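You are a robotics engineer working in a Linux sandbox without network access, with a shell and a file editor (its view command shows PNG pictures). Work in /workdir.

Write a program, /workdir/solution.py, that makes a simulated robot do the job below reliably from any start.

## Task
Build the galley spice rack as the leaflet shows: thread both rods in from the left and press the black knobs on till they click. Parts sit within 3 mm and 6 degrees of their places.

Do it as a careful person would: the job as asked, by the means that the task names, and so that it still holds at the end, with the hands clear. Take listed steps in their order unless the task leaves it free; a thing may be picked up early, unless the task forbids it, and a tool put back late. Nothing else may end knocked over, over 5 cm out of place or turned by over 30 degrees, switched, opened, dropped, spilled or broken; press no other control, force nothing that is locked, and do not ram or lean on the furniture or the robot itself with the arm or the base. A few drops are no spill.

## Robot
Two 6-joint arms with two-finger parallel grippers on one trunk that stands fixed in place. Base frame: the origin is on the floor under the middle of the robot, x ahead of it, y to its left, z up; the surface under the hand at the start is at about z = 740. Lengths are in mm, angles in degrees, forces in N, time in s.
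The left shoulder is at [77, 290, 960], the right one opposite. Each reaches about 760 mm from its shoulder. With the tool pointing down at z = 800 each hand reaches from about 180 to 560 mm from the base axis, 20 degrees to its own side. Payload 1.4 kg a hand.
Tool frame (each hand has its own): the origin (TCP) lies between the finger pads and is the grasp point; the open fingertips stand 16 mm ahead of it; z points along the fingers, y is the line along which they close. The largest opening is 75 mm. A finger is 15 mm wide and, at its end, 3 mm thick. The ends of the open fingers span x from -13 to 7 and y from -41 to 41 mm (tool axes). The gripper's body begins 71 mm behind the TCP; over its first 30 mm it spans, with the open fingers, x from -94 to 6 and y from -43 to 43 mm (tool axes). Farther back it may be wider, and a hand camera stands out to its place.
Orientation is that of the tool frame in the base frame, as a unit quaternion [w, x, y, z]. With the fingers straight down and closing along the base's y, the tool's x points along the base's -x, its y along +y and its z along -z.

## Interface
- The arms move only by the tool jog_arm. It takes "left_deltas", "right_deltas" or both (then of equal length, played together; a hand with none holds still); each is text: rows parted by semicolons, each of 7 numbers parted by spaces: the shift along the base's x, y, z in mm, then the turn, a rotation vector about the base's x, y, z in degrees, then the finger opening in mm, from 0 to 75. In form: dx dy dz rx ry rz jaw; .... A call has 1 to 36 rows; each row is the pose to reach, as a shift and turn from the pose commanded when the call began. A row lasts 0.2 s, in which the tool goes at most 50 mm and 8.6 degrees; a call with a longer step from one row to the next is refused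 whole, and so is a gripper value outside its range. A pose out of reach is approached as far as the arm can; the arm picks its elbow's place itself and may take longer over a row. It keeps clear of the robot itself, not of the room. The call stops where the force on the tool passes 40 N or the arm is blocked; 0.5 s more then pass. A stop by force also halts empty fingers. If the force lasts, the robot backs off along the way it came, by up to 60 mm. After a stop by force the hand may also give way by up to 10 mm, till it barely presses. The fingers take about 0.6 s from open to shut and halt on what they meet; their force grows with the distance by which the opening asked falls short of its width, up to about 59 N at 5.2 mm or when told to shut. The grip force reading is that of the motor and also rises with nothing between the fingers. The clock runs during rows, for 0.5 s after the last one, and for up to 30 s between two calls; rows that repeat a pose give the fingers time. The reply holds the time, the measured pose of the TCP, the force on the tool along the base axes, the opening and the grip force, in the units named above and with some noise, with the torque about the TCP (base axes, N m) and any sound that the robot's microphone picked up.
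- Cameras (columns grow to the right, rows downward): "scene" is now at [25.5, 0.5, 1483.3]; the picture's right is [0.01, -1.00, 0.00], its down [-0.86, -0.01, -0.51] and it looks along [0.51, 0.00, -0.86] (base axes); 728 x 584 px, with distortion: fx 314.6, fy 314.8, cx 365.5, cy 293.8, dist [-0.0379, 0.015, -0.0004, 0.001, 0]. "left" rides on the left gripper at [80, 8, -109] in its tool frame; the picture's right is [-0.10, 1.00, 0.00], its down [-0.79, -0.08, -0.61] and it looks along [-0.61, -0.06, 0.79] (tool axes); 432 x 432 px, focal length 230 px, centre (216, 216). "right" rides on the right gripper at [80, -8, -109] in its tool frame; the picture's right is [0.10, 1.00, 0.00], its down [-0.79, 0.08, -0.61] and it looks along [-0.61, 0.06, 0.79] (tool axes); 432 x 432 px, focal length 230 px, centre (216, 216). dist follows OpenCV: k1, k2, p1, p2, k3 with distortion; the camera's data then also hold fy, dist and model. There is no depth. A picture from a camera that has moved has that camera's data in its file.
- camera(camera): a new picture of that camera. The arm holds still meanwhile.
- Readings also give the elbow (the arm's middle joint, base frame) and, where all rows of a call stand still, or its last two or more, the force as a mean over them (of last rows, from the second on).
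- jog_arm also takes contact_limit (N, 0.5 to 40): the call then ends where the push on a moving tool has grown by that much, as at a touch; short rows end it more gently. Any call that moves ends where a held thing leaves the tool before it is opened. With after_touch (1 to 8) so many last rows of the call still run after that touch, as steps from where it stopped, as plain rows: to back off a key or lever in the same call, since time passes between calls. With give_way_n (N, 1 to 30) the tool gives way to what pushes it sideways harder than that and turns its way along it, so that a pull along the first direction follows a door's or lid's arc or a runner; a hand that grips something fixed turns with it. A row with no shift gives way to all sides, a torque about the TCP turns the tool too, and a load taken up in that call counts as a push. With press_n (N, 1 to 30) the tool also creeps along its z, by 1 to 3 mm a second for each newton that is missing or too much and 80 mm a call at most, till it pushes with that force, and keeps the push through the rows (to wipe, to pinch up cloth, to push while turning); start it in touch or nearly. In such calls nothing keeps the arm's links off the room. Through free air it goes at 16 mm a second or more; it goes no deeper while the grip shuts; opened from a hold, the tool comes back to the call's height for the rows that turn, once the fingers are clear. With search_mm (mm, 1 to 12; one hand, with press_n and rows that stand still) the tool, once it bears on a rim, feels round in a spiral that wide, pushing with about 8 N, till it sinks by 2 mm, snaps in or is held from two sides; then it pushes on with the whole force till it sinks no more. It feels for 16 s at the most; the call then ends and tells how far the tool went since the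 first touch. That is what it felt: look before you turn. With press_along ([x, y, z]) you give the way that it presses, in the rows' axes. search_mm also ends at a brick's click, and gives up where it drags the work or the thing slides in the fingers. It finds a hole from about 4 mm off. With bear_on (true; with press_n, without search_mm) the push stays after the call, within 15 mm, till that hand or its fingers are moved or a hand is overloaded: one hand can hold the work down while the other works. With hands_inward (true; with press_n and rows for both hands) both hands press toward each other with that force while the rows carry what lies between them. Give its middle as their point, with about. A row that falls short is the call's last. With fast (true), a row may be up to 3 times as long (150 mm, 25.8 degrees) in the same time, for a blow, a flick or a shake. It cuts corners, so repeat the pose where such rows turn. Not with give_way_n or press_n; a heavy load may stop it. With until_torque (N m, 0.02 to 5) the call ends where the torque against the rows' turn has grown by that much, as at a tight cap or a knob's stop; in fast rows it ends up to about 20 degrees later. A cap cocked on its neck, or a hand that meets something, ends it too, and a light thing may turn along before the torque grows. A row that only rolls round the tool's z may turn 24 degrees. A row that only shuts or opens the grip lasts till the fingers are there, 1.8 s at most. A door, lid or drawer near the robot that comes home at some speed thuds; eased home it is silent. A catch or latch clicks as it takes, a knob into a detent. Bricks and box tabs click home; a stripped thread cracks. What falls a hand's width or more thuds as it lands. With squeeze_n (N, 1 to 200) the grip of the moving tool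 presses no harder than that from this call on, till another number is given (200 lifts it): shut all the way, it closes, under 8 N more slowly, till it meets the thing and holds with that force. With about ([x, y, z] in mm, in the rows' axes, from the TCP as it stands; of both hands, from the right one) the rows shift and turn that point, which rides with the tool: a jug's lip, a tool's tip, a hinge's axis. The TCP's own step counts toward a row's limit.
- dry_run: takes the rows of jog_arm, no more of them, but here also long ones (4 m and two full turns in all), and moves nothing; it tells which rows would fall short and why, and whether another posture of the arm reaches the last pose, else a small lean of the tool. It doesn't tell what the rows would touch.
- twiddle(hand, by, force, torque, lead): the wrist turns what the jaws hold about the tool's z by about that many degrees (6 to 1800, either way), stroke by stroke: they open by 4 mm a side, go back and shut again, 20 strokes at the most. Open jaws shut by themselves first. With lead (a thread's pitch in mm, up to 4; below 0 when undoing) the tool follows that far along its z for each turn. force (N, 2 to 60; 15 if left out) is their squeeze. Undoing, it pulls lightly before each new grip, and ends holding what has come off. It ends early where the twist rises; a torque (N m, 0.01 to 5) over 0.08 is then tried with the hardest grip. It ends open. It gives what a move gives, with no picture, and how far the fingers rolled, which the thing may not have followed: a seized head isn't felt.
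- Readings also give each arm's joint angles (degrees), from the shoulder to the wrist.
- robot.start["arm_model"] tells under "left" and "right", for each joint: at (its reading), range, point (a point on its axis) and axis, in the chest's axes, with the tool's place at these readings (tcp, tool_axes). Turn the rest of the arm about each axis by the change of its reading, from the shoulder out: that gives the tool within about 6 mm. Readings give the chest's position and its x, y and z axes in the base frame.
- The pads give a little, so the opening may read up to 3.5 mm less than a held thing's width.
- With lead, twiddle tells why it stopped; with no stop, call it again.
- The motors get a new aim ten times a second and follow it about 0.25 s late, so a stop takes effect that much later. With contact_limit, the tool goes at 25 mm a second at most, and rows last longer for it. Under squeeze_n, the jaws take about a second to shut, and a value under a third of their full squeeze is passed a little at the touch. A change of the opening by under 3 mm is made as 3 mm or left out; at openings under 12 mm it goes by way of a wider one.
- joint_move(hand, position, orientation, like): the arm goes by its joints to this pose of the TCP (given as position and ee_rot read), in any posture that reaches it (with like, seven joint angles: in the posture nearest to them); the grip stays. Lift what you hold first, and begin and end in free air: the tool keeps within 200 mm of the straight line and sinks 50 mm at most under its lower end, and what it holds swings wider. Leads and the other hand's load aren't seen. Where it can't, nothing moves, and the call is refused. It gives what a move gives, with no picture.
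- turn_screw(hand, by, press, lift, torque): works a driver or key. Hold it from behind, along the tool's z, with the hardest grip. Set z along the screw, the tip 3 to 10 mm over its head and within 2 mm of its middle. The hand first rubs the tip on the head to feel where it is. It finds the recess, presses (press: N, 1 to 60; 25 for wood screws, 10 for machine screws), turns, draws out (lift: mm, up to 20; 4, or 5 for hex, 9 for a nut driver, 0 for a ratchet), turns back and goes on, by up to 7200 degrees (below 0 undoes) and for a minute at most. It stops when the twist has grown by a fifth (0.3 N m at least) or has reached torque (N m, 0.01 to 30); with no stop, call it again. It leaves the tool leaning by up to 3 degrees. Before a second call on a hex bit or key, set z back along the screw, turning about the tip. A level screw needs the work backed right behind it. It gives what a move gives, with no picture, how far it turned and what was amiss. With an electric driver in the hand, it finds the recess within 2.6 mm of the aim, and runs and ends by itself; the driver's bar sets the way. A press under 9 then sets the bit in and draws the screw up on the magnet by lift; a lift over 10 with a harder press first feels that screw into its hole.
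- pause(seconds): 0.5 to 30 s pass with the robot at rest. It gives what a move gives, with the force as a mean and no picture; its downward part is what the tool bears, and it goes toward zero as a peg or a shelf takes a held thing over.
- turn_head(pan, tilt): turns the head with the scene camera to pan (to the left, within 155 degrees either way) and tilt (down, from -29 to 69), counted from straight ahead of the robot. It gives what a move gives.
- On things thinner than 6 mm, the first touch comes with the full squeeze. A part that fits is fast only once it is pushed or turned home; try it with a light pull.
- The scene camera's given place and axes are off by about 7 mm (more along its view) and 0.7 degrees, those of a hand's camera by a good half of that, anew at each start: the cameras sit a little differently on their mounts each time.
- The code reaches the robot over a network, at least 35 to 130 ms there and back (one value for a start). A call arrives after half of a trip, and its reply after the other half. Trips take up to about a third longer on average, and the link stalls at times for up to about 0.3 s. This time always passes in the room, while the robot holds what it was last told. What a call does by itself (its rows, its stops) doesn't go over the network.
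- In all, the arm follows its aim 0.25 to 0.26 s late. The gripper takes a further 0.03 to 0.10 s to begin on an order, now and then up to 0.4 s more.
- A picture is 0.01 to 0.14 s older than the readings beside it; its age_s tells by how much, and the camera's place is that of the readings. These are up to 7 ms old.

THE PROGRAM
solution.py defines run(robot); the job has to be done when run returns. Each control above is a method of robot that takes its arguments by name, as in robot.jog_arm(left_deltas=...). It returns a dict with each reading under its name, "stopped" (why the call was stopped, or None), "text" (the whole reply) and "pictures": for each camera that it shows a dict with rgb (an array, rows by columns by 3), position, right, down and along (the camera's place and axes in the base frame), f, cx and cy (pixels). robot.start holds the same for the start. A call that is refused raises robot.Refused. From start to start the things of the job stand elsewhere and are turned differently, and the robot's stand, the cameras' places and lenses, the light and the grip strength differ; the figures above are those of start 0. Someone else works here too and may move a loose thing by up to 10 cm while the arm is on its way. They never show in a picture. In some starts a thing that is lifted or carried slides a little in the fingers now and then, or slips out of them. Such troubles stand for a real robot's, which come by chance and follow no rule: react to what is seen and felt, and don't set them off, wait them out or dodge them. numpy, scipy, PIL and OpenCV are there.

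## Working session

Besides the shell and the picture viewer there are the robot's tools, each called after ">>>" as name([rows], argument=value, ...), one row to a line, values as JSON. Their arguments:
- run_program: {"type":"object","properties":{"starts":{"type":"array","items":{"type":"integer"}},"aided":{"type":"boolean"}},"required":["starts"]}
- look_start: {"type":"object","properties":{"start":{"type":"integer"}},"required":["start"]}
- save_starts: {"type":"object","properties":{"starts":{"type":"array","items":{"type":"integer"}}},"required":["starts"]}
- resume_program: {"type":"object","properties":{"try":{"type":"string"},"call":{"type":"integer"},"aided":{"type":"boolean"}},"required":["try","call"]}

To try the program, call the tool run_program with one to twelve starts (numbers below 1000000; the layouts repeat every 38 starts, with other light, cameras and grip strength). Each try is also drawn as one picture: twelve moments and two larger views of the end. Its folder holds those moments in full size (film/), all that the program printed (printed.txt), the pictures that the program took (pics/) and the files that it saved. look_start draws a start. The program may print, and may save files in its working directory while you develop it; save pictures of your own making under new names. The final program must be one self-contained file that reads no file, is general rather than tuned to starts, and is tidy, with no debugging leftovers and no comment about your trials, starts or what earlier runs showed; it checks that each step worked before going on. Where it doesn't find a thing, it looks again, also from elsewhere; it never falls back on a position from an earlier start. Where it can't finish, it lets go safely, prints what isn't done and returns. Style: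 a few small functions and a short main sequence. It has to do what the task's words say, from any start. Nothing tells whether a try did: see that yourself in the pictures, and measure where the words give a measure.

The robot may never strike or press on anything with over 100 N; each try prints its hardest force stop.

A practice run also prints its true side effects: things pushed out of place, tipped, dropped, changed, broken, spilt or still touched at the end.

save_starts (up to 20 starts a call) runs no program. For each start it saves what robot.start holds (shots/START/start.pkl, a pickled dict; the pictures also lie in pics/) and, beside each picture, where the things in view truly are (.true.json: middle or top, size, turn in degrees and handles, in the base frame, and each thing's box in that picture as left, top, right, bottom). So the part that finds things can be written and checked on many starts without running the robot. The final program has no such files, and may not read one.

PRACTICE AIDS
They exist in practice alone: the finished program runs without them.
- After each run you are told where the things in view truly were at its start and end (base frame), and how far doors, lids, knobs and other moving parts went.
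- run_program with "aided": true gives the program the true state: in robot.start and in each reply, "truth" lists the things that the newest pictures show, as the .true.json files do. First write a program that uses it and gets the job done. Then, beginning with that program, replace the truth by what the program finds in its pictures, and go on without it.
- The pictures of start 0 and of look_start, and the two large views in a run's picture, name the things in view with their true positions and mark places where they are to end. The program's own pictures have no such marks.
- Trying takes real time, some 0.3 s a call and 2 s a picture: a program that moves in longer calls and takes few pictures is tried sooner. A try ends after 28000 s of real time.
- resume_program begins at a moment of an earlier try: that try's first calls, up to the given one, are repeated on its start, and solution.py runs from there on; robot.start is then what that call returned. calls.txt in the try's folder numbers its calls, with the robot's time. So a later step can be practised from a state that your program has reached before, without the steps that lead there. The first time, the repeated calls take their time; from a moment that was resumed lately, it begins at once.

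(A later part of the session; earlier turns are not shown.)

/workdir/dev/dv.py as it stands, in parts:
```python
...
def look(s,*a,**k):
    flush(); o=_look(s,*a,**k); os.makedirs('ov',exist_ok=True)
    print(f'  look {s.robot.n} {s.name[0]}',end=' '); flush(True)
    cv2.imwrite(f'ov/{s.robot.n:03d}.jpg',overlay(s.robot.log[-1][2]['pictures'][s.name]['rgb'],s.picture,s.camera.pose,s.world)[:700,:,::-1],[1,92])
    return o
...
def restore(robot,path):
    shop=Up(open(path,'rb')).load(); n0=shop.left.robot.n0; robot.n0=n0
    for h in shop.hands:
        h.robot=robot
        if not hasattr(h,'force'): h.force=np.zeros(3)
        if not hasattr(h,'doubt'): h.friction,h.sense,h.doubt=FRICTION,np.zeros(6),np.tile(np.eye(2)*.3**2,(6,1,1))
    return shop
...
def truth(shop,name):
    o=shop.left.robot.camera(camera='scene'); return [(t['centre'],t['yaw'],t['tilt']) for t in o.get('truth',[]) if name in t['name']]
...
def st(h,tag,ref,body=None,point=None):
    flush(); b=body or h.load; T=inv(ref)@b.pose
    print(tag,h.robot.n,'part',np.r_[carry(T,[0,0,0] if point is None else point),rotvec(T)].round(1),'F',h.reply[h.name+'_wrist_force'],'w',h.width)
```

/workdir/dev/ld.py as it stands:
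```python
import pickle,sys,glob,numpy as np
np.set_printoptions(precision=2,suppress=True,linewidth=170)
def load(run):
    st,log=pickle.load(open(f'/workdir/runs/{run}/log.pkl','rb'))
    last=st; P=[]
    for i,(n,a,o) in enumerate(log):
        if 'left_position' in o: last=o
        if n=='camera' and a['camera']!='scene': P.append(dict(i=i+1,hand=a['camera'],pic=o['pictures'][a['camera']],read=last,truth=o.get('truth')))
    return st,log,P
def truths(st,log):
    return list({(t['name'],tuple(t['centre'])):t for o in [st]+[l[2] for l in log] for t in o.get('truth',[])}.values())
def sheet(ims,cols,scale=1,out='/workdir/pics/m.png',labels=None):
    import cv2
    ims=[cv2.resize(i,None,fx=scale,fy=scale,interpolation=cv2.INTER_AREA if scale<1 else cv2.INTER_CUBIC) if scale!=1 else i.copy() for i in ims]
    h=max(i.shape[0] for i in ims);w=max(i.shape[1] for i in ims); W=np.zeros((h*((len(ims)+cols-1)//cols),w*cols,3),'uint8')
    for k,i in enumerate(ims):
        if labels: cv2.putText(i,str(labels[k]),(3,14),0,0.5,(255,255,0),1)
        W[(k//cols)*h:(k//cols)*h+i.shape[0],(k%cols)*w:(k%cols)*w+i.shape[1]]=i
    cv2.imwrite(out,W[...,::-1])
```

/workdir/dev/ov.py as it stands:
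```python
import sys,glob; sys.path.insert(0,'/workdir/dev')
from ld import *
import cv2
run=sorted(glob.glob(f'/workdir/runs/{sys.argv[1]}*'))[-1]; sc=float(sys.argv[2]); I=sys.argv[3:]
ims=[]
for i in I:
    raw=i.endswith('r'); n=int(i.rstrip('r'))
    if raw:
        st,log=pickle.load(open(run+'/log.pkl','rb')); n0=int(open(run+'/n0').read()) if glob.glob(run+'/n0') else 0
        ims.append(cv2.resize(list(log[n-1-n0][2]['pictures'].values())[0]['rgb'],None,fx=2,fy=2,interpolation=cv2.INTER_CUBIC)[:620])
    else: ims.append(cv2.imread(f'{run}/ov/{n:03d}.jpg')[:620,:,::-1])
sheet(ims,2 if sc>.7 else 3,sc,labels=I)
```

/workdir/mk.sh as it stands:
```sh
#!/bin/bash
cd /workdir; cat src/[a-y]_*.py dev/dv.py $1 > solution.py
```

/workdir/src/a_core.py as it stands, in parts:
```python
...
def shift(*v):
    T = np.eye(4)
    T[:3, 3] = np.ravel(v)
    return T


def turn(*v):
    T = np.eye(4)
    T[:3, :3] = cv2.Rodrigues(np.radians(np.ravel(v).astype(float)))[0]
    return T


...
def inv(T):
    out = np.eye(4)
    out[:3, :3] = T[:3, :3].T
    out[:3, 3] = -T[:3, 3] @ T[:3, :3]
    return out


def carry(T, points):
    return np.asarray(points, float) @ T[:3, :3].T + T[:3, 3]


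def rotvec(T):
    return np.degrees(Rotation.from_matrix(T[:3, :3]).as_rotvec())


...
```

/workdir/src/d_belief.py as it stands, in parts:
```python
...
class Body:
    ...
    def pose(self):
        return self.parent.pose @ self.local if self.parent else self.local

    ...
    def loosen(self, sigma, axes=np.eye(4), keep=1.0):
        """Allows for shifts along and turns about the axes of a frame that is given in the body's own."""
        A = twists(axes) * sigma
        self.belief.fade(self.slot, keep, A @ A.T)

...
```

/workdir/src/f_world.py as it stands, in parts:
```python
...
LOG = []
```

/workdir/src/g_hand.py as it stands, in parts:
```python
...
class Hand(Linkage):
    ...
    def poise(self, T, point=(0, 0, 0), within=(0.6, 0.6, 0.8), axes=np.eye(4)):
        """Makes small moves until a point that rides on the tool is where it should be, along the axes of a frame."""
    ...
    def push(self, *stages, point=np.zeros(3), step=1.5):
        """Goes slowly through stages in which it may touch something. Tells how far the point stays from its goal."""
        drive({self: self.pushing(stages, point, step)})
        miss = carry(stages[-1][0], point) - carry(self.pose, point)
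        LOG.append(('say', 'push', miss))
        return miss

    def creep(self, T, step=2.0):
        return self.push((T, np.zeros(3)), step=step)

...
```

```bash
cd /workdir; cat src/i_base.py dev/dv.py dev/e5.py
```

```text
# ---------------------------------------------------------------- sliding the base to where both hands can work on it

GRID = np.arange(240, 661, 10), np.arange(-340, 261, 10), np.arange(-180, 180, 7.5)


def site_leeway(shop, site, takes):
    """The joints' least leeway over the moves that the building will take, with the base at this place."""
    left, right = shop.hands
    needs = [left.leeway(site @ hand_down([x, -28, 50], 0, 10)) for x in (-335, -120)]
    needs += [right.leeway(site @ hand_down([150, -28, 46], 180, 35))]
    for k, x in enumerate(SLOTS):
        above = site @ hand_down([x, 0, 125], 90, 15)
        needs.append(max(left.leeway(above), min(right.leeway(above), takes[k])))
    return min(needs)


def sliding_way(shop):
    """The best way over the bench, as rows of x, y and yaw, from where the base lies to a good site."""
    points = np.vstack([carry(body.pose, body.shape.probes)[:, :2] for body in shop.things() if body is not shop.base])
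    points = np.unique(np.round(points / 6), axis=0) * 6
    x, y, yaw = np.meshgrid(*GRID, indexing="ij")
    room = np.zeros(x.shape)
    for k, angle in enumerate(GRID[2]):
        offsets = (points - np.stack([x[..., k], y[..., k]], -1)[:, :, None]) @ turn(0, 0, angle)[:2, :2]
        room[..., k] = (np.abs(offsets) - BASE.high[:2]).max(-1).min(-1)
    toll = 1 + (np.clip(35 - room, 0, None) / 8) ** 3 + np.clip(270 - x, 0, None) / 8
    cost = np.full(x.shape, np.inf)
    takes = sorted(max(shop.right.leeway(u.pose @ hand_down([0, 0, 110], 90, p)) for p in (0, 15, 30)) for u in shop.uprights)
    for cell in map(tuple, np.argwhere((x >= 260) & (x <= 350) & (y % 20 == 0) & (np.abs(yaw + 90) < 25) & (room > 5))):
        strain = np.clip(24 - site_leeway(shop, standing(x[cell], y[cell], yaw[cell]), takes), 0, None)
        cost[cell] = 10 * toll[cell] + strain ** 2 + (abs(x[cell] - 280) + abs(y[cell]) / 2 + abs(yaw[cell] + 90)) * 0.5
    for _ in range(120):
        cost = np.minimum(cost, toll + minimum_filter(cost, 3, mode=("nearest", "nearest", "wrap")))
    here = [*shop.base.pose[:2, 3], heading(shop.base.pose)]
    cell = tuple(np.abs(axis - value).argmin() for axis, value in zip(GRID, here))
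    way, steps = [cell], sorted(itertools.product((-1, 0, 1), repeat=3), key=np.linalg.norm)
    while True:
        near = [(*np.clip(np.add(cell, step)[:2], 0, np.subtract(x.shape[:2], 1)), (cell[2] + step[2]) % x.shape[2]) for step in steps]
        best = min(near, key=lambda c: round(cost[c], 1))
        if not cost[best] + toll[cell] < cost[cell] + 0.2:
            break
        way.append(cell := best)
    way = np.array([here] + [(x[c], y[c], yaw[c]) for c in way[1:]])
    way[:, 2] = np.unwrap(way[:, 2], period=360)
    way[1:-1] = (way[:-2] + way[1:-1] + way[2:]) / 3
    return way


def place_base(shop):
    """The base is wider than the gripper opens, so it is pinched between an end slot and that end, and slid along."""
    base = shop.base
    pinches = [hand_down([x, -6, 21], yaw, pitch) for pitch in (0, 20) for x in (-111.2, 111.2) for yaw in (90, -90)]
    for _ in range(7):
        poses = [standing(*row, TABLE + 4) for row in sliding_way(shop)]
        if len(poses) < 4:
            return

        def reach(hand, G):
            things = hand.obstacles([base])
            if min(hand.clearance(shift(0, 0, z) @ base.pose @ G, things, 20, 6) for z in (0, 40)) < 1:
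                return 0
            return len(list(itertools.takewhile(lambda P: hand.clearance(P @ G, things, 14, 6) > 4, poses)))
        count, hand, G = max(((reach(hand, G), hand, G) for G in pinches for hand in shop.hands), key=lambda c: c[0])
        LOG.append(('say', 'slide', len(poses), count, hand.name, G[:3, 3], show(poses[-1])))
        if count < 3:
            raise Trouble("the base can't be reached")
        if approach(hand, base, G, shift(0, 0, 17), 19.5) and hand.creep(base.pose @ G)[2] > -5 and 9 < hand.grip(0) < 16:
            base.attach(hand)
            hand.load = base
            hand.run([hand.angles(P @ G) for P in poses[:count]], 0.4)
            hand.creep(shift(0, 0, -4) @ hand.goal)
            hand.load = None
            base.attach(None)
            base.put(standing(*base.pose[:2, 3], heading(base.pose)), [3, 4, 0.1, 0.05, 0.05, 3])
        hand.grip(19)
        hand.creep(shift(0, 0, 45) @ hand.pose, 4)
        locate(hand, base)
        park(hand)
    raise Trouble("the base could not be brought into place")


# ================================================================ development harness
import pickle, time, sys, os, traceback
np.set_printoptions(precision=2,suppress=True,linewidth=170)
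class Rec:
    def __init__(s,r): s.r=r; s.start=r.start; s.log=[]; s.Refused=r.Refused; s.truth={}; s.n0=0
    def __getstate__(s): return {'n0':s.n0+len(s.log)}
    def __setstate__(s,d): s.__dict__.update(d)
    def __getattr__(s,n):
        f=getattr(s.r,n)
        def g(**k):
            o=f(**k); s.log.append((n,k,o))
            if o.get('stopped'): print('   STOP',s.n,n,o['stopped'])
            for l in o['text'].split('\n'):
                if 'sound' in l or 'hear' in l or 'click' in l or 'thud' in l: print('   SOUND',s.n,l)
            return o
        return g
    @property
    def n(s): return s.n0+len(s.log)
    def save(s): open('n0','w').write(str(s.n0)); pickle.dump((s.start,s.log),open('log.pkl','wb'))
def overlay(rgb,pic,C,W,s=2):
    im=cv2.resize(rgb,None,fx=s,fy=s,interpolation=cv2.INTER_CUBIC)
    for b in W.known():
        v=View(pic,C,b.pose,*W.scene([b]))
        for p,ba,o in zip((v.uv+.5)*s-.5,v.bare,v.outline): cv2.circle(im,(int(round(p[0]*8)),int(round(p[1]*8))),5,(0,255,0) if ba else (0,255,255) if o else (255,0,255),-1,cv2.LINE_AA,3)
    return im
_look=Hand.look
def look(s,*a,**k):
    flush(); o=_look(s,*a,**k); os.makedirs('ov',exist_ok=True)
    print(f'  look {s.robot.n} {s.name[0]}',end=' '); flush(True)
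    cv2.imwrite(f'ov/{s.robot.n:03d}.jpg',overlay(s.robot.log[-1][2]['pictures'][s.name]['rgb'],s.picture,s.camera.pose,s.world)[:700,:,::-1],[1,92])
    return o
Hand.look=look
def fmt(l):
    if l[0]=='search': return f'    search {l[1]}{l[2][:4]}'
    if l[0]=='poise': return f'[poise {l[1]} {l[2].round(1)}]'
    if l[0]=='say': return '['+' '.join(str(np.round(x,2)) if not isinstance(x,str) else x for x in l[1:])+']'
    return f'{l[0][:9]}{"*" if l[1]>1 else ""}:{l[2]:.2f}/{l[3]:.0f}/{np.linalg.norm(l[4][:3]):.1f}'
def flush(force=False):
    if LOG or force: print(' '.join(map(fmt,LOG)).replace('np.float64',''))
    del LOG[:]
SHAPES={k:v for k,v in globals().items() if isinstance(v,Shape)}
class Pk(pickle.Pickler):
    def persistent_id(s,o):
        if isinstance(o,Shape):
            for k,v in SHAPES.items():
                if v is o: return ('S',k)
        if isinstance(o,Picture): return ('N',None)
        if isinstance(o,type) and o.__name__ in ('Workshop','World','Hand','Body','Rec','Shape'): return ('S',o.__name__)
class Up(pickle.Unpickler):
    def persistent_load(s,p): return globals()[p[1]] if p[0]=='S' else None
def checkpoint(shop,name):
    flush(); print(f'== {name} at call {shop.left.robot.n} t={shop.left.reply["t"]} cpu={time.process_time():.0f}')
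    for h in shop.hands: h.reply={k:v for k,v in h.reply.items() if k!='pictures'}
    Pk(open(f'ck_{name}.pkl','wb')).dump(shop)
def restore(robot,path):
    shop=Up(open(path,'rb')).load(); n0=shop.left.robot.n0; robot.n0=n0
    for h in shop.hands:
        h.robot=robot
        if not hasattr(h,'force'): h.force=np.zeros(3)
        if not hasattr(h,'doubt'): h.friction,h.sense,h.doubt=FRICTION,np.zeros(6),np.tile(np.eye(2)*.3**2,(6,1,1))
    return shop
def show(T): return np.r_[T[:3,3],rotvec(T)]
def truth(shop,name):
    o=shop.left.robot.camera(camera='scene'); return [(t['centre'],t['yaw'],t['tilt']) for t in o.get('truth',[]) if name in t['name']]
def run(robot):
    robot=Rec(robot)
    try: main(robot)
    except Exception: flush(); print(traceback.format_exc())
    finally: flush(); robot.save()

def st(h,tag,ref,body=None,point=None):
    flush(); b=body or h.load; T=inv(ref)@b.pose
    print(tag,h.robot.n,'part',np.r_[carry(T,[0,0,0] if point is None else point),rotvec(T)].round(1),'F',h.reply[h.name+'_wrist_force'],'w',h.width)
def main(robot):
    shop=restore(robot,'/workdir/runs/023_start0/ck_above.pkl'); L,R=shop.hands; b=shop.base; h=L; W=shop.world; u=h.load
    place=lambda: b.pose@shift(0,0,18)
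    c=np.array([4.3,13.5,-16]); tip=carry(u.local,c)
    at=lambda x,y,z,k: place()@shift(x,y,z)@turn(-5*k,8*k,0)@shift(-c)@inv(u.local)
    F=lambda *f: place()[:3,:3]@f
    for x,y in ((0,0),(-1.5,-1),(1.5,1)):
        h.poise(at(1+x,9+y,3,1),tip,(1,1.5,1)); R.look(); LOG.clear(); st(h,'hover',place(),point=c)
        h.push((at(1+x,9+y,-2,1),F(0,0,-2)),point=tip); st(h,'touch',place(),point=c)
        h.push((at(5.5,15,-3,1),F(1.5,1.5,-2)),point=tip); st(h,'slid',place(),point=c)
        h.push((at(5,14.5,-4,0),F(1,1,-2)),point=tip); st(h,'upright',place(),point=c)
        h.push((at(4.3,13.5,-9,0),F(0,0,-2)),point=tip); st(h,'in',place(),point=c)
        print(truth(shop,'upright')[2],truth(shop,'base'))
        h.creep(shift(0,0,25)@h.pose); print('   pulled',truth(shop,'upright')[2],truth(shop,'base'))
        if truth(shop,'base')[0][0][2]>752: break
        b.loosen([1,1,0,0,0,.5]); R.look(); LOG.clear()
```

```bash
cd /workdir; cat dev/tr.py; cat runs/026_start0/printed.txt | cut -c1-260 | head -60; ls runs/026_start0; cat dev/fake.py
```

```text
# trace: python3 dev/tr.py RUN hand from to  -> cmd-q per call
import sys,glob,pickle
exec(open('/workdir/src/a_core.py').read()); np.set_printoptions(precision=1,suppress=True,linewidth=190)
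run=sorted(glob.glob(f'/workdir/runs/{sys.argv[1]}*'))[-1]; n=sys.argv[2]; a,b=map(int,sys.argv[3:5]); s=SIDES[n]
st,log=pickle.load(open(run+'/log.pkl','rb')); n0=int(open(run+'/n0').read())
for i,(c,k,r) in enumerate(log):
    if a<=i+1+n0<=b and c!='camera':
        w,*v=r[n+'_ee_rot']; T=shift(r[n+'_position']); T[:3,:3]=Rotation.from_quat([*v,w]).as_matrix()
        d=k.get(n+'_deltas','').split(';')
        print(i+1+n0,r['t'],len(d),'q',joints_for(s,T),'p',T[:3,3],'F',r[n+'_wrist_force'],'w',r[n+'_gripper_width'],r[n+'_grip_force'],r['stopped'] or '',[l for l in r['text'].split('\n') if not l.startswith(('left','right','t:','chest','head'))])
[poise 6 [ 0.5  0.9 -0.7]]
  look 141 r gripper:0.92/62/0.0 base:0.84/181/0.1 upright:0.78/137/2.0 knob:0.81/34/0.1 upright h:0.88/12/0.0 back boar:0.84/9/0.0
hover 141 part [ 2.2 10.1  3.4 -5.   7.9  0. ] F [2.6, -2.2, -0.4] w 8.1
[push [-0.04  0.45 -0.37]]
touch 142 part [ 1.5  9.  -1.6 -5.1  8.  -0.1] F [-1.5, 2.1, 5.5] w 8.1
[push [-3.52  3.9   3.37]]
slid 143 part [ 9.4 18.5 -6.4 -4.6  7.6 -0.2] F [-6.6, 8.7, -0.5] w 8.1
[push [-9.7  13.62 -3.1 ]]
upright 144 part [18.7 24.  -0.9  1.7 -2.2  0.1] F [4.8, -6.7, -1.6] w 8.1
[push [-0.1   3.71  3.51]]
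in 145 part [  8.   13.6 -12.5  -0.   -0.6  -0.1] F [-0.1, -1.3, 3.9] w 8.1
([277.0, -1.0, 797.0], -89.0, 1) [([276.0, -2.0, 749.0], -89.0, 0)]
   pulled ([275.0, 2.0, 820.0], -89.0, 1) [([275.0, -1.0, 749.0], -89.0, 0)]
[push [ 0.78 -2.05  0.18]]
  look 152 r gripper:0.92/62/0.0 base:0.82/192/4.3 upright:0.78/123/1.4 upright:0.68/46/0.1 knob:0.83/37/0.1 upright h:0.84/30/0.1 upright:0.80/9/0.0 back boar:0.79/9/0.0
[poise 2 [0.9 0.8 0.5]]
  look 155 r gripper:0.92/62/0.0 base:0.82/183/0.2 upright:0.71/129/2.0 knob:0.84/37/0.0 back boar:0.81/9/0.0
hover 155 part [ 0.1  8.8  2.5 -5.2  8.1 -0.2] F [-4.3, 8.4, -0.8] w 8.1
[push [-1.28  0.48 -1.54]]
touch 156 part [-0.   9.3 -0.5 -4.7  7.6 -0.1] F [6.7, -6.5, -0.3] w 8.1
[push [-4.79  5.22  3.83]]
slid 157 part [10.7 19.8 -6.8 -4.3  7.3  0.1] F [-5.0, 6.8, 0.3] w 8.1
[push [-10.9   16.12  -3.45]]
upright 158 part [21.2 25.3 -0.5  2.2 -2.6  0.1] F [3.9, -7.1, -1.4] w 8.1
[push [-0.58  5.29  3.71]]
in 159 part [  9.6  14.  -12.7   0.   -0.6  -0.2] F [-0.3, 0.0, 3.3] w 8.1
([276.0, -7.0, 797.0], -90.0, 1) [([275.0, -8.0, 749.0], -90.0, 0)]
   pulled ([275.0, -6.0, 821.0], -90.0, 1) [([275.0, -7.0, 749.0], -90.0, 0)]
[push [-0.41  0.95 -0.8 ]]
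  look 166 r gripper:0.92/62/0.0 base:0.55/179/1.4 upright:0.79/118/1.2 knob:0.81/39/0.1 upright:0.73/37/0.1 upright h:0.89/30/0.0 back boar:0.81/9/0.0 upright:0.82/7/0.0
[poise 1 [ 0.7  0.4 -0.6]]
  look 168 r gripper:0.92/62/0.0 base:0.56/182/0.1 upright:0.76/125/1.3 knob:0.81/39/0.1 back boar:0.81/9/0.0
hover 168 part [ 2.7 10.3  3.7 -4.9  7.9 -0.2] F [-5.1, 9.1, -1.0] w 8.1
[push [-0.5   0.81 -0.87]]
touch 169 part [ 3.3 10.5 -1.1 -5.   7.9 -0.1] F [-1.8, 4.3, 6.6] w 8.1
[push [-3.22  4.24 -0.78]]
slid 170 part [ 9.7 18.2 -2.2 -4.4  7.4  0.1] F [-7.3, 8.5, 2.0] w 8.1
[push [-12.74  19.52  -6.4 ]]
upright 171 part [24.5 27.2  2.4  2.4 -2.9 -0.1] F [4.5, -8.0, 0.6] w 8.1
[push [-12.29  18.5   -9.69]]
in 172 part [22.8 25.8  0.7  1.7 -2.9  0. ] F [2.5, -3.3, 9.1] w 8.1
([286.0, -19.0, 809.0], -90.0, 4) [([278.0, -10.0, 749.0], -90.0, 0)]
   pulled ([285.0, -19.0, 835.0], -90.0, 4) [([278.0, -10.0, 749.0], -90.0, 0)]
[push [-1.34  0.29 -2.33]]
  look 179 r gripper:0.92/62/0.0 base:0.57/171/3.0 upright:0.79/139/1.6 upright:0.64/50/0.1 knob:0.80/39/0.1 upright h:0.86/30/0.0 upright:0.65/21/0.1 back boar:0.69/9/0.0
calls.txt
film
film.png
log.pkl
n0
ov
pics
printed.txt
solution.py
# offline: a shop with the true layout and a perfect dummy robot
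import sys,pickle,glob,time
src=''.join(open(f).read() for f in sorted(glob.glob('/workdir/src/[a-y]_*.py')))
exec(src); np.set_printoptions(precision=1,suppress=True,linewidth=170)
def show(T): return np.r_[T[:3,3],rotvec(T)]
LAY=pickle.load(open('/workdir/dev/layouts.pkl','rb'))
class R: start=pickle.load(open('/workdir/runs/015_start0/log.pkl','rb'))[0]
def fake(n):
    shop=Workshop(R); ts=LAY[n]; g=lambda k:[t for t in ts if k in t['name']]
    def put(b,c,yaw,z=TABLE): b.local=standing(c[0],c[1],yaw,z); b.found=True
    put(shop.base,g('base')[0]['centre'],g('base')[0]['yaw'])
    for h,k,off in zip(shop.holders,('rack upright','rack back','rod'),(7,0,0)):
        yaw=g(k)[0]['yaw']; c=np.mean([t['centre'] for t in g(k)],0)-turn(0,0,yaw)[:3,1]*off; put(h,c,yaw)
    for b,t in zip(shop.knobs,g('end knob')): put(b,t['centre'],t['yaw'],TABLE+9.5)
    for h in shop.hands: h.turn_to(h.angles(hand_down([240,370*h.side,1010]))); h.wish=h.q
    far=max(carry(b.pose,b.shape.corners)[:,0].max() for b in shop.things())
    shop.world.fixtures=[BENCH,leaflets(far+10),*ROBOT]
    return shop
```

View /workdir/start0/pics/000_scene.png

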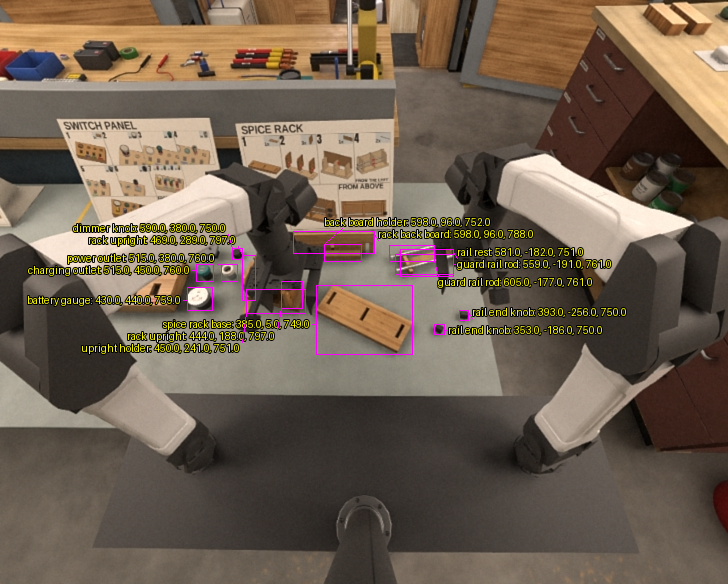

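```bash
cd /workdir; cat > dev/e6.py <<'EOF'
def main(robot):
    shop=restore(robot,'/workdir/runs/023_start0/ck_above.pkl'); L,R=shop.hands; b=shop.base; h=L; W=shop.world; u=h.load
    place=lambda: b.pose@shift(0,0,18)
    c=np.array([4.3,13.5,-16]); tip=carry(u.local,c)
    at=lambda x,y,z,k: place()@shift(x,y,z)@turn(-4*k,7*k,0)@shift(-c)@inv(u.local)
    F=lambda *f: place()[:3,:3]@f
    now=lambda: carry(inv(place())@u.pose,c)
    for n,(x,y) in enumerate(((0,0),(-1.5,-1),(1.5,1),(0,0))):
        h.poise(at(1+x,10+y,3,1),tip,(1,1.5,1)); R.look(); LOG.clear(); st(h,'hover',place(),point=c)
        h.push((at(1+x,10+y,-2,1),F(0,0,-1.5)),(at(5,14.5,-4,1),F(.7,.5,-1.5)),point=tip); st(h,'slid',place(),point=c)
        p=now()
        h.push((at(p[0],p[1],p[2]-2,.5),F(.3,.2,-3)),(at(p[0],p[1],-12,0),F(0,0,-3)),point=tip); st(h,'in',place(),point=c)
        print(truth(shop,'upright')[2],truth(shop,'base'))
        if n==3: break
        h.creep(shift(0,0,25)@h.pose)
        b.loosen([1,1,0,0,0,.5]); R.look(); LOG.clear()
    p=now()
    for f in (6,10,15,20,26):
        h.push((at(p[0],p[1],-16,0),F(0,0,-f)),point=tip); st(h,f'F{f}',place(),point=c); print(truth(shop,'upright')[2])
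    h.creep(at(p[0],p[1],-16,0)); st(h,'relaxed',place(),point=c); R.look()
    h.creep(shift(0,0,8)@h.pose); st(h,'pulled',place(),point=c); print(truth(shop,'upright')[2],truth(shop,'base'))
EOF
./mk.sh dev/e6.py
```

```text
(no output)
```

>>> resume_program(try="023_start0", call=134, aided=true)

```text
start 0: the program ran to its end; ended at 443 s after 51 calls; force stops 0; side effects: sr upright3 is still touched; picture: runs/027_start0/film.png
truly, at the start (base frame, mm): spice rack base middle [385.0, 5.0, 749.0], turned 62.0 degrees; rack upright middle [469.0, 289.0, 797.0], turned -104.0 degrees; rack upright middle [457.0, 239.0, 797.0], turned -104.0 degrees; rack upright middle [444.0, 188.0, 797.0], turned -104.0 degrees; rack back board middle [598.0, 96.0, 788.0], turned -89.0 degrees; guard rail rod middle [559.0, -191.0, 761.0], turned -72.0 degrees; guard rail rod middle [605.0, -177.0, 761.0], turned -72.0 degrees; rail end knob middle [353.0, -186.0, 750.0], turned 58.0 degrees; rail end knob middle [393.0, -256.0, 750.0], turned 80.0 degrees; upright holder middle [450.0, 241.0, 751.0], turned -104.0 degrees; rail rest middle [581.0, -182.0, 751.0], turned -72.0 degrees; back board holder middle [598.0, 96.0, 752.0], turned -89.0 degrees; power outlet middle [515.0, 380.0, 760.0], turned -90.0 degrees; battery gauge middle [430.0, 440.0, 759.0], turned -90.0 degrees; charging outlet middle [515.0, 450.0, 760.0], turned -90.0 degrees; dimmer knob middle [590.0, 380.0, 750.0], turned -90.0 degrees
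truly, at the end (base frame, mm): spice rack base middle [277.0, 2.0, 749.0], turned -89.0 degrees; rack upright middle [469.0, 289.0, 797.0], turned -104.0 degrees; rack upright middle [456.0, 239.0, 797.0], turned -104.0 degrees; rack upright middle [287.0, 3.0, 807.0], turned -88.0 degrees; rack back board middle [598.0, 96.0, 788.0], turned -89.0 degrees; guard rail rod middle [559.0, -191.0, 761.0], turned -72.0 degrees; guard rail rod middle [605.0, -177.0, 761.0], turned -72.0 degrees; rail end knob middle [353.0, -186.0, 750.0], turned 58.0 degrees; rail end knob middle [393.0, -256.0, 750.0], turned 80.0 degrees; rail rest middle [581.0, -182.0, 751.0], turned -72.0 degrees; upright holder middle [450.0, 241.0, 751.0], turned -104.0 degrees; back board holder middle [598.0, 96.0, 752.0], turned -89.0 degrees
([277.0, 3.0, 749.0], -89.0, 0)]
[push [-0.36 -1.33  2.75]]
  look 156 r gripper:0.92/62/0.0 base:0.80/193/0.1 upright:0.76/121/0.7 upright:0.71/50/0.1 knob:0.84/36/0.1 upright h:0.88/30/0.0 upright:0.74/19/0.1 back boar:0.78/9/0.0
[poise 1 [-0.6 -0.5  0.7]]
  look 158 r gripper:0.92/62/0.0 base:0.84/179/0.0 upright:0.77/139/1.8 knob:0.84/36/0.1 upright h:0.89/15/0.0 back boar:0.78/9/0.0
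hover 158 part [ 1.8 13.   2.4 -4.   7.1  0.1] F [-4.5, 8.1, -0.4] w 8.1
[push [ 0.56 -1.33 -0.59]]
slid 159 part [ 3.7 14.  -3.4 -4.2  7.3  0.2] F [-6.2, 8.3, 1.4] w 8.1
[push [  0.94   0.82 -11.51]]
in 160 part [ 4.5 13.  -0.5 -0.1 -0.4 -0.5] F [1.2, -1.6, 6.6] w 8.1
([276.0, 3.0, 808.0], -90.0, 1) [([277.0, 3.0, 749.0], -89.0, 0)]
[push [ 0.14 -1.39  3.24]]
  look 164 r gripper:0.92/62/0.0 base:0.80/194/0.2 upright:0.76/121/1.0 upright:0.68/50/0.1 knob:0.82/36/0.1 upright h:0.86/30/0.1 upright:0.70/19/0.1 back boar:0.71/9/0.0
[poise 1 [ 0.6  0.6 -0.1]]
  look 166 r gripper:0.92/62/0.0 base:0.82/180/0.1 upright:0.76/136/1.5 knob:0.80/36/0.1 upright h:0.84/20/0.1 back boar:0.67/9/0.0
hover 166 part [ 1.3 10.6  3.2 -3.9  6.8 -0.1] F [-4.4, 8.8, -1.5] w 8.1
[push [ 0.33 -1.28 -0.49]]
slid 167 part [ 3.7 14.2 -3.5 -4.2  7.3 -0. ] F [-5.8, 7.6, 1.2] w 8.1
[push [  0.64   0.53 -11.56]]
in 168 part [ 4.2 13.5 -0.4 -0.  -0.3 -0.3] F [3.3, -5.4, 7.7] w 8.1
([277.0, 3.0, 808.0], -90.0, 0) [([277.0, 2.0, 749.0], -89.0, 0)]
[push [  1.35   0.44 -14.7 ]]
F6 171 part [ 4.7 12.2 -1.3 -0.  -0.1 -0.5] F [-0.9, 2.0, 17.0] w 8.1
([277.0, 3.0, 808.0], -90.0, 0)
[push [ -4.98  -0.6  -11.78]]
F10 173 part [ 3.7 18.5 -4.2  0.2 -0.4  0.4] F [1.6, 0.0, 20.2] w 8.1
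([281.0, 3.0, 806.0], -89.0, 5)
[push [-15.8   -0.66  -6.2 ]]
F15 175 part [ 3.7 29.3 -9.8  2.3  0.2  0.6] F [4.7, 1.6, 20.5] w 8.1
([286.0, 3.0, 802.0], -88.0, 12)
[push [-15.68  -4.26  -2.92]]
F20 177 part [  0.1  29.3 -13.1   2.3   0.7   0.8] F [2.8, 2.6, 23.3] w 8.1
([287.0, 3.0, 801.0], -88.0, 14)
[push [-15.42  -5.08  -3.34]]
F26 179 part [ -0.7  29.  -12.7   2.5   0.6   0.7] F [6.5, -1.5, 23.3] w 8.1
([287.0, 3.0, 801.0], -88.0, 14)
[push [-14.92   0.59  -5.85]]
relaxed 181 part [ 5.3 33.  -9.   3.  -0.4  0.9] F [3.3, 0.2, 1.8] w 8.1
  look 182 r gripper:0.92/62/0.0 base:0.83/178/0.4 upright:0.14/108/0.2 knob:0.80/39/0.1 upright h:0.88/29/0.1 back boar:0.76/8/0.1
[push [-1.43 -0.67  1.33]]
pulled 183 part [ 4.2 34.7 -2.3  3.1 -0.2  1.1] F [0.4, -0.4, -4.9] w 8.1
([287.0, 3.0, 807.0], -88.0, 14) [([277.0, 2.0, 749.0], -89.0, 0)]
```

```bash
cd /workdir; head -20 runs/027_start0/printed.txt | cut -c1-200; python3 dev/ov.py 027 1 158 166 182
```

```text
[poise 5 [ 0.8 -0.8  0.2]]
  look 140 r gripper:0.92/62/0.0 base:0.83/180/0.2 upright:0.75/141/1.7 knob:0.80/34/0.1 upright h:0.88/20/0.1 back boar:0.84/9/0.1
hover 140 part [ 0.3 10.5  2.7 -4.1  7.2  0. ] F [-1.2, 4.6, 1.2] w 8.1
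[push [ 0.92 -0.72 -0.7 ]]
slid 141 part [ 4.3 13.6 -3.3 -4.3  7.3  0.1] F [-5.4, 8.2, 0.4] w 8.1
[push [  0.75   0.5  -11.77]]
in 142 part [ 4.8 12.8 -0.2  0.1 -0.3 -0.3] F [2.7, -5.2, 7.6] w 8.1
([276.0, 3.0, 809.0], -90.0, 0) [([277.0, 3.0, 749.0], -89.0, 0)]
[push [-0.44 -1.04 -0.9 ]]
  look 146 r gripper:0.92/62/0.0 base:0.78/193/0.6 upright:0.78/123/1.6 upright:0.76/50/0.0 knob:0.82/37/0.1 upright h:0.86/30/0.1 upright:0.72/21/0.0 back boar:0.84/9/0.0
[poise 3 [-0.  -0.5 -0.4]]
  look 150 r gripper:0.91/62/0.0 base:0.84/190/0.1 upright:0.75/140/0.8 knob:0.81/37/0.1 upright h:0.87/22/0.1 back boar:0.78/9/0.0
hover 150 part [-0.4  9.1  3.4 -4.2  7.1  0.1] F [-5.2, 6.8, 0.1] w 8.1
[push [ 1.8  -0.52 -0.35]]
slid 151 part [ 4.5 12.7 -3.7 -4.2  7.  -0.1] F [-6.2, 7.5, 1.3] w 8.1
[push [  0.61   0.63 -11.43]]
in 152 part [ 5.1 12.1 -0.6 -0.1 -0.2 -0.3] F [3.1, -5.3, 7.4] w 8.1
([276.0, 2.0, 808.0], -90.0, 0) [([277.0, 3.0, 749.0], -89.0, 0)]
[push [-0.36 -1.33  2.75]]
  look 156 r gripper:0.92/62/0.0 base:0.80/193/0.1 upright:0.76/121/0.7 upright:0.71/50/0.1 knob:0.84/36/0.1 upright h:0.88/30/0.0 upright:0.74/19/0.1 back boar:0.78/9/0.0
```

View /workdir/pics/m.png

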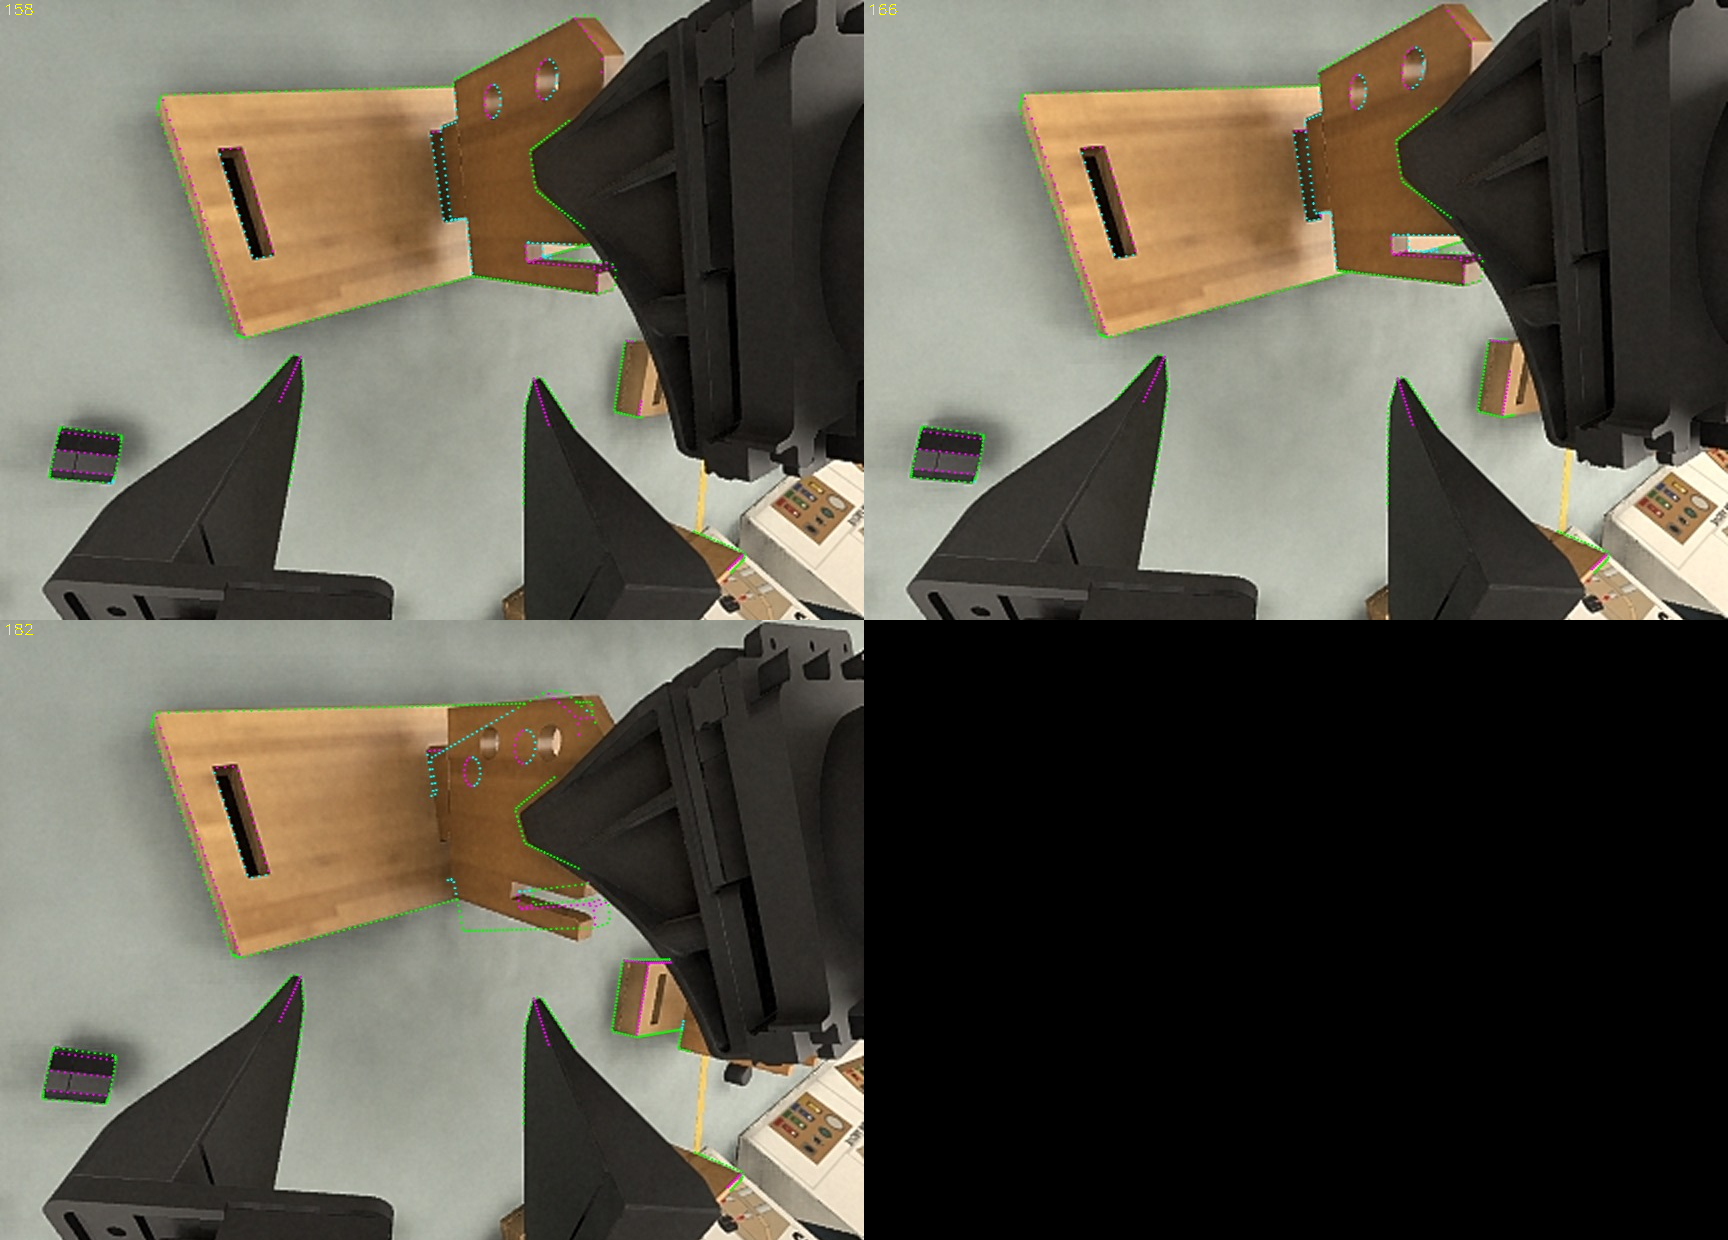

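```bash
cd /workdir
cat > dev/e6.py <<'EOF'
def main(robot):
    shop=restore(robot,'/workdir/runs/023_start0/ck_above.pkl'); L,R=shop.hands; b=shop.base; h=L; W=shop.world; u=h.load
    place=lambda: b.pose@shift(0,0,18)
    c=np.array([4.3,13.5,-16]); tip=carry(u.local,c)
    at=lambda x,y,z,rx,ry: place()@shift(x,y,z)@turn(-rx,ry,0)@shift(-c)@inv(u.local)
    F=lambda *f: place()[:3,:3]@f
    now=lambda: carry(inv(place())@u.pose,c)
    def s(tag): LOG.clear(); T=inv(place())@u.pose; print(tag,np.r_[now(),rotvec(T)].round(1),end=' ')
    for n,(x,y) in enumerate(((0,0),(-1.5,-1),(1.5,1),(0,0))):
        h.poise(at(1+x,10+y,3,5,7),tip,(1,1.5,1)); R.look(); s('hover')
        h.push((at(1+x,10+y,-2,5,7),F(0,0,-1.5)),(at(5,12,-4,5,7),F(.7,0,-1.5)),point=tip); s('slid'); print()
        for k in range(6):
            h.push((at(5,14.5+k,-6,4,2),F(.3,.6+.35*k,-1.5)),point=tip); s(f'   y{k}'); print()
            if now()[2]<-5: break
        p=now()
        h.push((at(p[0],p[1],-12,0,0),F(0,0,-3)),point=tip); s('in')
        print(truth(shop,'upright')[2],truth(shop,'base'))
        if n==3: break
        h.creep(shift(0,0,25)@h.pose)
        b.loosen([2,2,0,0,0,.5]); R.look(); LOG.clear()
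    p=now()
    if p[2]>-8: return
    for f in (6,10,15,20,26):
        h.push((at(p[0],p[1],-16,0,0),F(0,0,-f)),point=tip); s(f'F{f}'); print(h.reply['left_wrist_force'],truth(shop,'upright')[2])
    h.creep(at(p[0],p[1],-16,0,0)); s('relaxed')
    h.creep(shift(0,0,8)@h.pose); s('pulled'); print(truth(shop,'upright')[2],truth(shop,'base'))
EOF
sed -i "s/    print(f'  look {s.robot.n} {s.name\[0\]}',end=' '); flush(True)/    (print(f'  look {s.robot.n} {s.name[0]}',end=' '),flush(True)) if LOUD[0] else LOG.clear()/; s/^_look=Hand.look/_look=Hand.look; LOUD=[1]/" dev/dv.py; sed -i 's/^def main(robot):/def main(robot):\n    LOUD[0]=0/' dev/e6.py; ./mk.sh dev/e6.py
```

```text
(no output)
```

>>> resume_program(try="023_start0", call=134, aided=true)

```text
start 0: the program ran to its end; ended at 465 s after 67 calls; force stops 0; side effects: sr upright3 is still touched; picture: runs/028_start0/film.png
truly, at the start (base frame, mm): spice rack base middle [385.0, 5.0, 749.0], turned 62.0 degrees; rack upright middle [469.0, 289.0, 797.0], turned -104.0 degrees; rack upright middle [457.0, 239.0, 797.0], turned -104.0 degrees; rack upright middle [444.0, 188.0, 797.0], turned -104.0 degrees; rack back board middle [598.0, 96.0, 788.0], turned -89.0 degrees; guard rail rod middle [559.0, -191.0, 761.0], turned -72.0 degrees; guard rail rod middle [605.0, -177.0, 761.0], turned -72.0 degrees; rail end knob middle [353.0, -186.0, 750.0], turned 58.0 degrees; rail end knob middle [393.0, -256.0, 750.0], turned 80.0 degrees; upright holder middle [450.0, 241.0, 751.0], turned -104.0 degrees; rail rest middle [581.0, -182.0, 751.0], turned -72.0 degrees; back board holder middle [598.0, 96.0, 752.0], turned -89.0 degrees; power outlet middle [515.0, 380.0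, 760.0], turned -90.0 degrees; battery gauge middle [430.0, 440.0, 759.0], turned -90.0 degrees; charging outlet middle [515.0, 450.0, 760.0], turned -90.0 degrees; dimmer knob middle [590.0, 380.0, 750.0], turned -90.0 degrees
truly, at the end (base frame, mm): spice rack base middle [316.0, -8.0, 749.0], turned -89.0 degrees; rack upright middle [469.0, 289.0, 797.0], turned -104.0 degrees; rack upright middle [456.0, 239.0, 797.0], turned -104.0 degrees; rack upright middle [317.0, -8.0, 793.0], turned -89.0 degrees; rack back board middle [598.0, 96.0, 788.0], turned -89.0 degrees; guard rail rod middle [559.0, -191.0, 761.0], turned -72.0 degrees; guard rail rod middle [605.0, -177.0, 761.0], turned -72.0 degrees; rail end knob middle [353.0, -186.0, 750.0], turned 58.0 degrees; rail end knob middle [393.0, -256.0, 750.0], turned 80.0 degrees; rail rest middle [581.0, -182.0, 751.0], turned -72.0 degrees; upright holder middle [450.0, 241.0, 751.0], turned -104.0 degrees; back board holder middle [598.0, 96.0, 752.0], turned -89.0 degrees
[poise 3 [-0.5  1.1 -0.1]]
hover [ 2.5 11.7  2.7 -4.9  6.7  0.2] slid [ 1.1  9.  -1.3 -5.7  7.7  0.4] 
   y0 [ 4.7 12.1 -2.8 -4.4  1.9  0.2] 
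   y1 [ 4.2 14.5 -3.7 -4.3  2.2 -0.1] 
   y2 [ 4.1 14.5 -3.9 -4.3  2.2  0.1] 
   y3 [ 5.3 20.6 -8.2 -3.7  2.   0.1] 
in [  5.9  23.  -15.1   0.1  -0.3   0.5] ([286.0, 2.0, 793.0], -89.0, 1) [([286.0, 2.0, 749.0], -89.0, 0)]
[push [-0.39 -1.67 -0.35]]
[poise 4 [ 0.2  0.7 -0.9]]
hover [-0.1  9.5  4.1 -5.   6.8 -0. ] slid [-0.3  8.  -1.  -5.9  7.9  0.3] 
   y0 [ 2.  10.5 -0.5 -4.4  2.5 -0.2] 
   y1 [ 1.1 11.7 -1.3 -4.3  2.8 -0. ] 
   y2 [ 1.8 11.9 -1.  -4.5  2.5 -0.1] 
   y3 [ 7.  23.2 -6.7 -3.   1.8 -0.1] 
in [  8.4  25.2 -15.3   0.   -0.3   0.2] ([297.0, -1.0, 793.0], -89.0, 0) [([296.0, -1.0, 749.0], -89.0, 0)]
[push [-1.3  -0.85  0.08]]
[poise 2 [-0.5 -1.   0.8]]
hover [ 1.5 12.7  2.5 -5.1  7.4 -0.1] slid [ 5.5  8.6 -3.8 -5.7  7.3 -0.2] 
   y0 [ 4.4 11.1 -2.6 -4.3  2.3 -0.1] 
   y1 [ 3.7 12.1 -3.2 -4.3  2.4 -0.1] 
   y2 [ 3.8 12.8 -3.2 -4.2  2.4 -0. ] 
   y3 [ 8.8 21.4 -6.6 -3.5  1.6  0.1] 
in [ 10.   23.1 -15.4   0.2  -0.2   0.4] ([305.0, -5.0, 793.0], -89.0, 0) [([304.0, -6.0, 749.0], -89.0, 0)]
[push [-0.58 -0.33 -0.47]]
[poise 1 [ 0.4 -0.1 -0.2]]
hover [ 0.9 10.4  3.4 -4.9  7.  -0.2] slid [ 3.4  8.1 -1.6 -5.5  7.5 -0.2] 
   y0 [ 4.1 10.7 -2.5 -4.5  2.2 -0.2] 
   y1 [ 3.6 11.  -3.4 -4.4  2.4 -0.1] 
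   y2 [ 4.1 13.2 -3.5 -4.5  2.5 -0. ] 
   y3 [ 3.6 13.3 -3.8 -4.5  2.6 -0.1] 
   y4 [ 6.4 24.4 -7.4 -2.9  2.   0.1] 
in [  7.9  27.  -15.5   0.6  -0.2   0.2] ([317.0, -8.0, 793.0], -88.0, 0) [([316.0, -8.0, 749.0], -89.0, 0)]
F6 [  7.3  26.7 -16.2   0.1   0.    0.3] [-2.0, 1.2, 4.4] ([317.0, -8.0, 793.0], -88.0, 0)
F10 [  7.1  26.1 -16.8   0.1   0.3   0.1] [1.3, -1.1, 7.6] ([317.0, -8.0, 793.0], -89.0, 0)
F15 [  7.1  25.8 -17.    0.    0.1   0. ] [-1.4, 1.0, 9.9] ([317.0, -8.0, 793.0], -89.0, 0)
F20 [  7.1  25.8 -17.    0.    0.1   0. ] [-0.7, 1.2, 10.6] ([317.0, -8.0, 793.0], -89.0, 0)
F26 [  7.1  25.8 -17.    0.    0.1   0. ] [-1.7, 1.1, 9.9] ([317.0, -8.0, 793.0], -89.0, 0)
relaxed [  6.3  26.4 -17.1  -0.1   0.2   0.2] pulled [  5.8  26.3 -16.   -0.1   0.2   0.1] ([317.0, -8.0, 793.0], -89.0, 0) [([316.0, -8.0, 749.0], -89.0, 0)]
```

```bash
cd /workdir; python3 dev/tr.py 028 left 184 201 | cut -c1-330; python3 - <<'EOF'
import pickle
st,log=pickle.load(open('/workdir/runs/028_start0/log.pkl','rb'))
for c,k,r in log[-14:]:
    if c=='jog_arm': print(k['left_deltas'].split(';')[0],'|',k['left_deltas'].split(';')[-1])
print(log[-6][2]['text'])
EOF
```

```text
184 452.2 8 q [-49.4  36.7  -2.7  52.7  10.5 -53.8] p [318.4  -8.2 839.1] F [-1.7, 0.4, 3.5] w 8.1 59.1  []
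185 454.6 9 q [-50.   33.5   4.8  44.6  11.9 -54.5] p [316.1  -6.8 829.6] F [6.1, -5.6, -1.3] w 8.1 59.8  []
188 456.4 6 q [-49.9  34.    4.3  45.2  11.6 -54.4] p [316.4  -6.5 829. ] F [-2.0, 1.2, 4.4] w 8.1 59.2  []
190 458.5 7 q [-50.   34.1   4.2  45.3  11.8 -54.3] p [315.8  -6.6 828.5] F [1.3, -1.1, 7.6] w 8.1 58.6  []
192 459.9 7 q [-49.9  34.1   4.3  45.2  11.6 -54.3] p [315.7  -6.5 828.3] F [-1.4, 1.0, 9.9] w 8.1 59.5  []
194 460.7 7 q [-49.9  34.1   4.3  45.2  11.6 -54.3] p [315.7  -6.5 828.3] F [-0.7, 1.2, 10.6] w 8.1 58.4  []
196 461.6 7 q [-49.9  34.1   4.3  45.2  11.6 -54.3] p [315.7  -6.5 828.3] F [-1.7, 1.1, 9.9] w 8.1 59.3  []
198 462.4 12 q [-49.8  34.2   4.1  45.4  11.6 -54.2] p [316.4  -5.8 828.3] F [-5.9, 4.7, 9.4] w 8.1 59.2  []
199 464.7 9 q [-49.8  34.    4.1  45.6  11.6 -54.1] p [316.3  -5.3 829.3] F [-1.4, 1.8, 1.6] w 8.1 59.2  []
-2.449 0.483 -15.987 1.150 2.757 -1.144 0.000 | -5.159 5.260 -17.952 2.149 3.145 -0.736 0.000
-1.776 0.686 -6.089 0.470 1.277 -0.367 0.000 | -6.267 6.889 -9.703 1.704 1.537 -0.047 0.000
1.599 -4.538 2.672 -0.960 0.020 -0.562 0.000 | -8.476 8.745 -11.502 2.066 2.046 -0.044 0.000
-3.006 1.314 -6.295 0.636 1.507 -0.521 0.000 | -8.643 9.494 -10.771 2.193 2.005 -0.053 0.000
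-3.156 1.277 -6.036 0.572 1.543 -0.473 0.000 | -10.674 11.541 -11.959 2.578 2.424 -0.044 0.000
8.444 -4.671 -5.946 -0.493 -1.572 -0.542 0.000 | 43.885 -47.018 59.370 -11.170 -10.509 0.276 0.000
3.277 -3.325 12.726 -1.113 -1.053 0.174 0.000 | 3.079 -2.881 20.770 -1.107 -1.049 0.174 0.000
t: 461.6
left_position: [315.7, -6.5, 828.3]
left_ee_rot: [0.114, -0.043, 0.992, 0.018]
left_wrist_force: [-1.7, 1.1, 9.9]
left_wrist_torque: [-0.02, -0.42, 0.1]
left_gripper_width: 8.1
left_grip_force: 59.3
left_joint angles: [50.0, 34.1, 0.0, 94.3, 45.3, 101.6, 54.3]
left_elbow: [167.8, 171.0, 1179.0]
left hand out of reach, approached as far as the arm can: row 1 (row 1: the arm would meet the other arm; short by 7.0 mm and 2.0 degrees)
right_position: [343.6, -89.8, 858.2]
right_ee_rot: [-0.162, 0.087, 0.932, 0.312]
right_wrist_force: [-1.7, 0.5, 1.8]
right_wrist_torque: [-0.08, 0.0, 0.05]
right_gripper_width: 74.9
right_grip_force: 0.1
right_joint angles: [16.1, 35.6, 0.0, 100.1, 49.5, 49.0, 24.8]
right_elbow: [226.9, -252.1, 1175.0]
left joints allow a turn about the tool's z of: [0.0, -60.0]
chest position: [-0.1, 0.1, 959.9]
chest axes: [[1.0, 0.0, 0.0001], [0.0, 1.0, 0.0], [-0.0001, 0.0, 1.0]]
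head pan, tilt: [0.4, 59.4]
```

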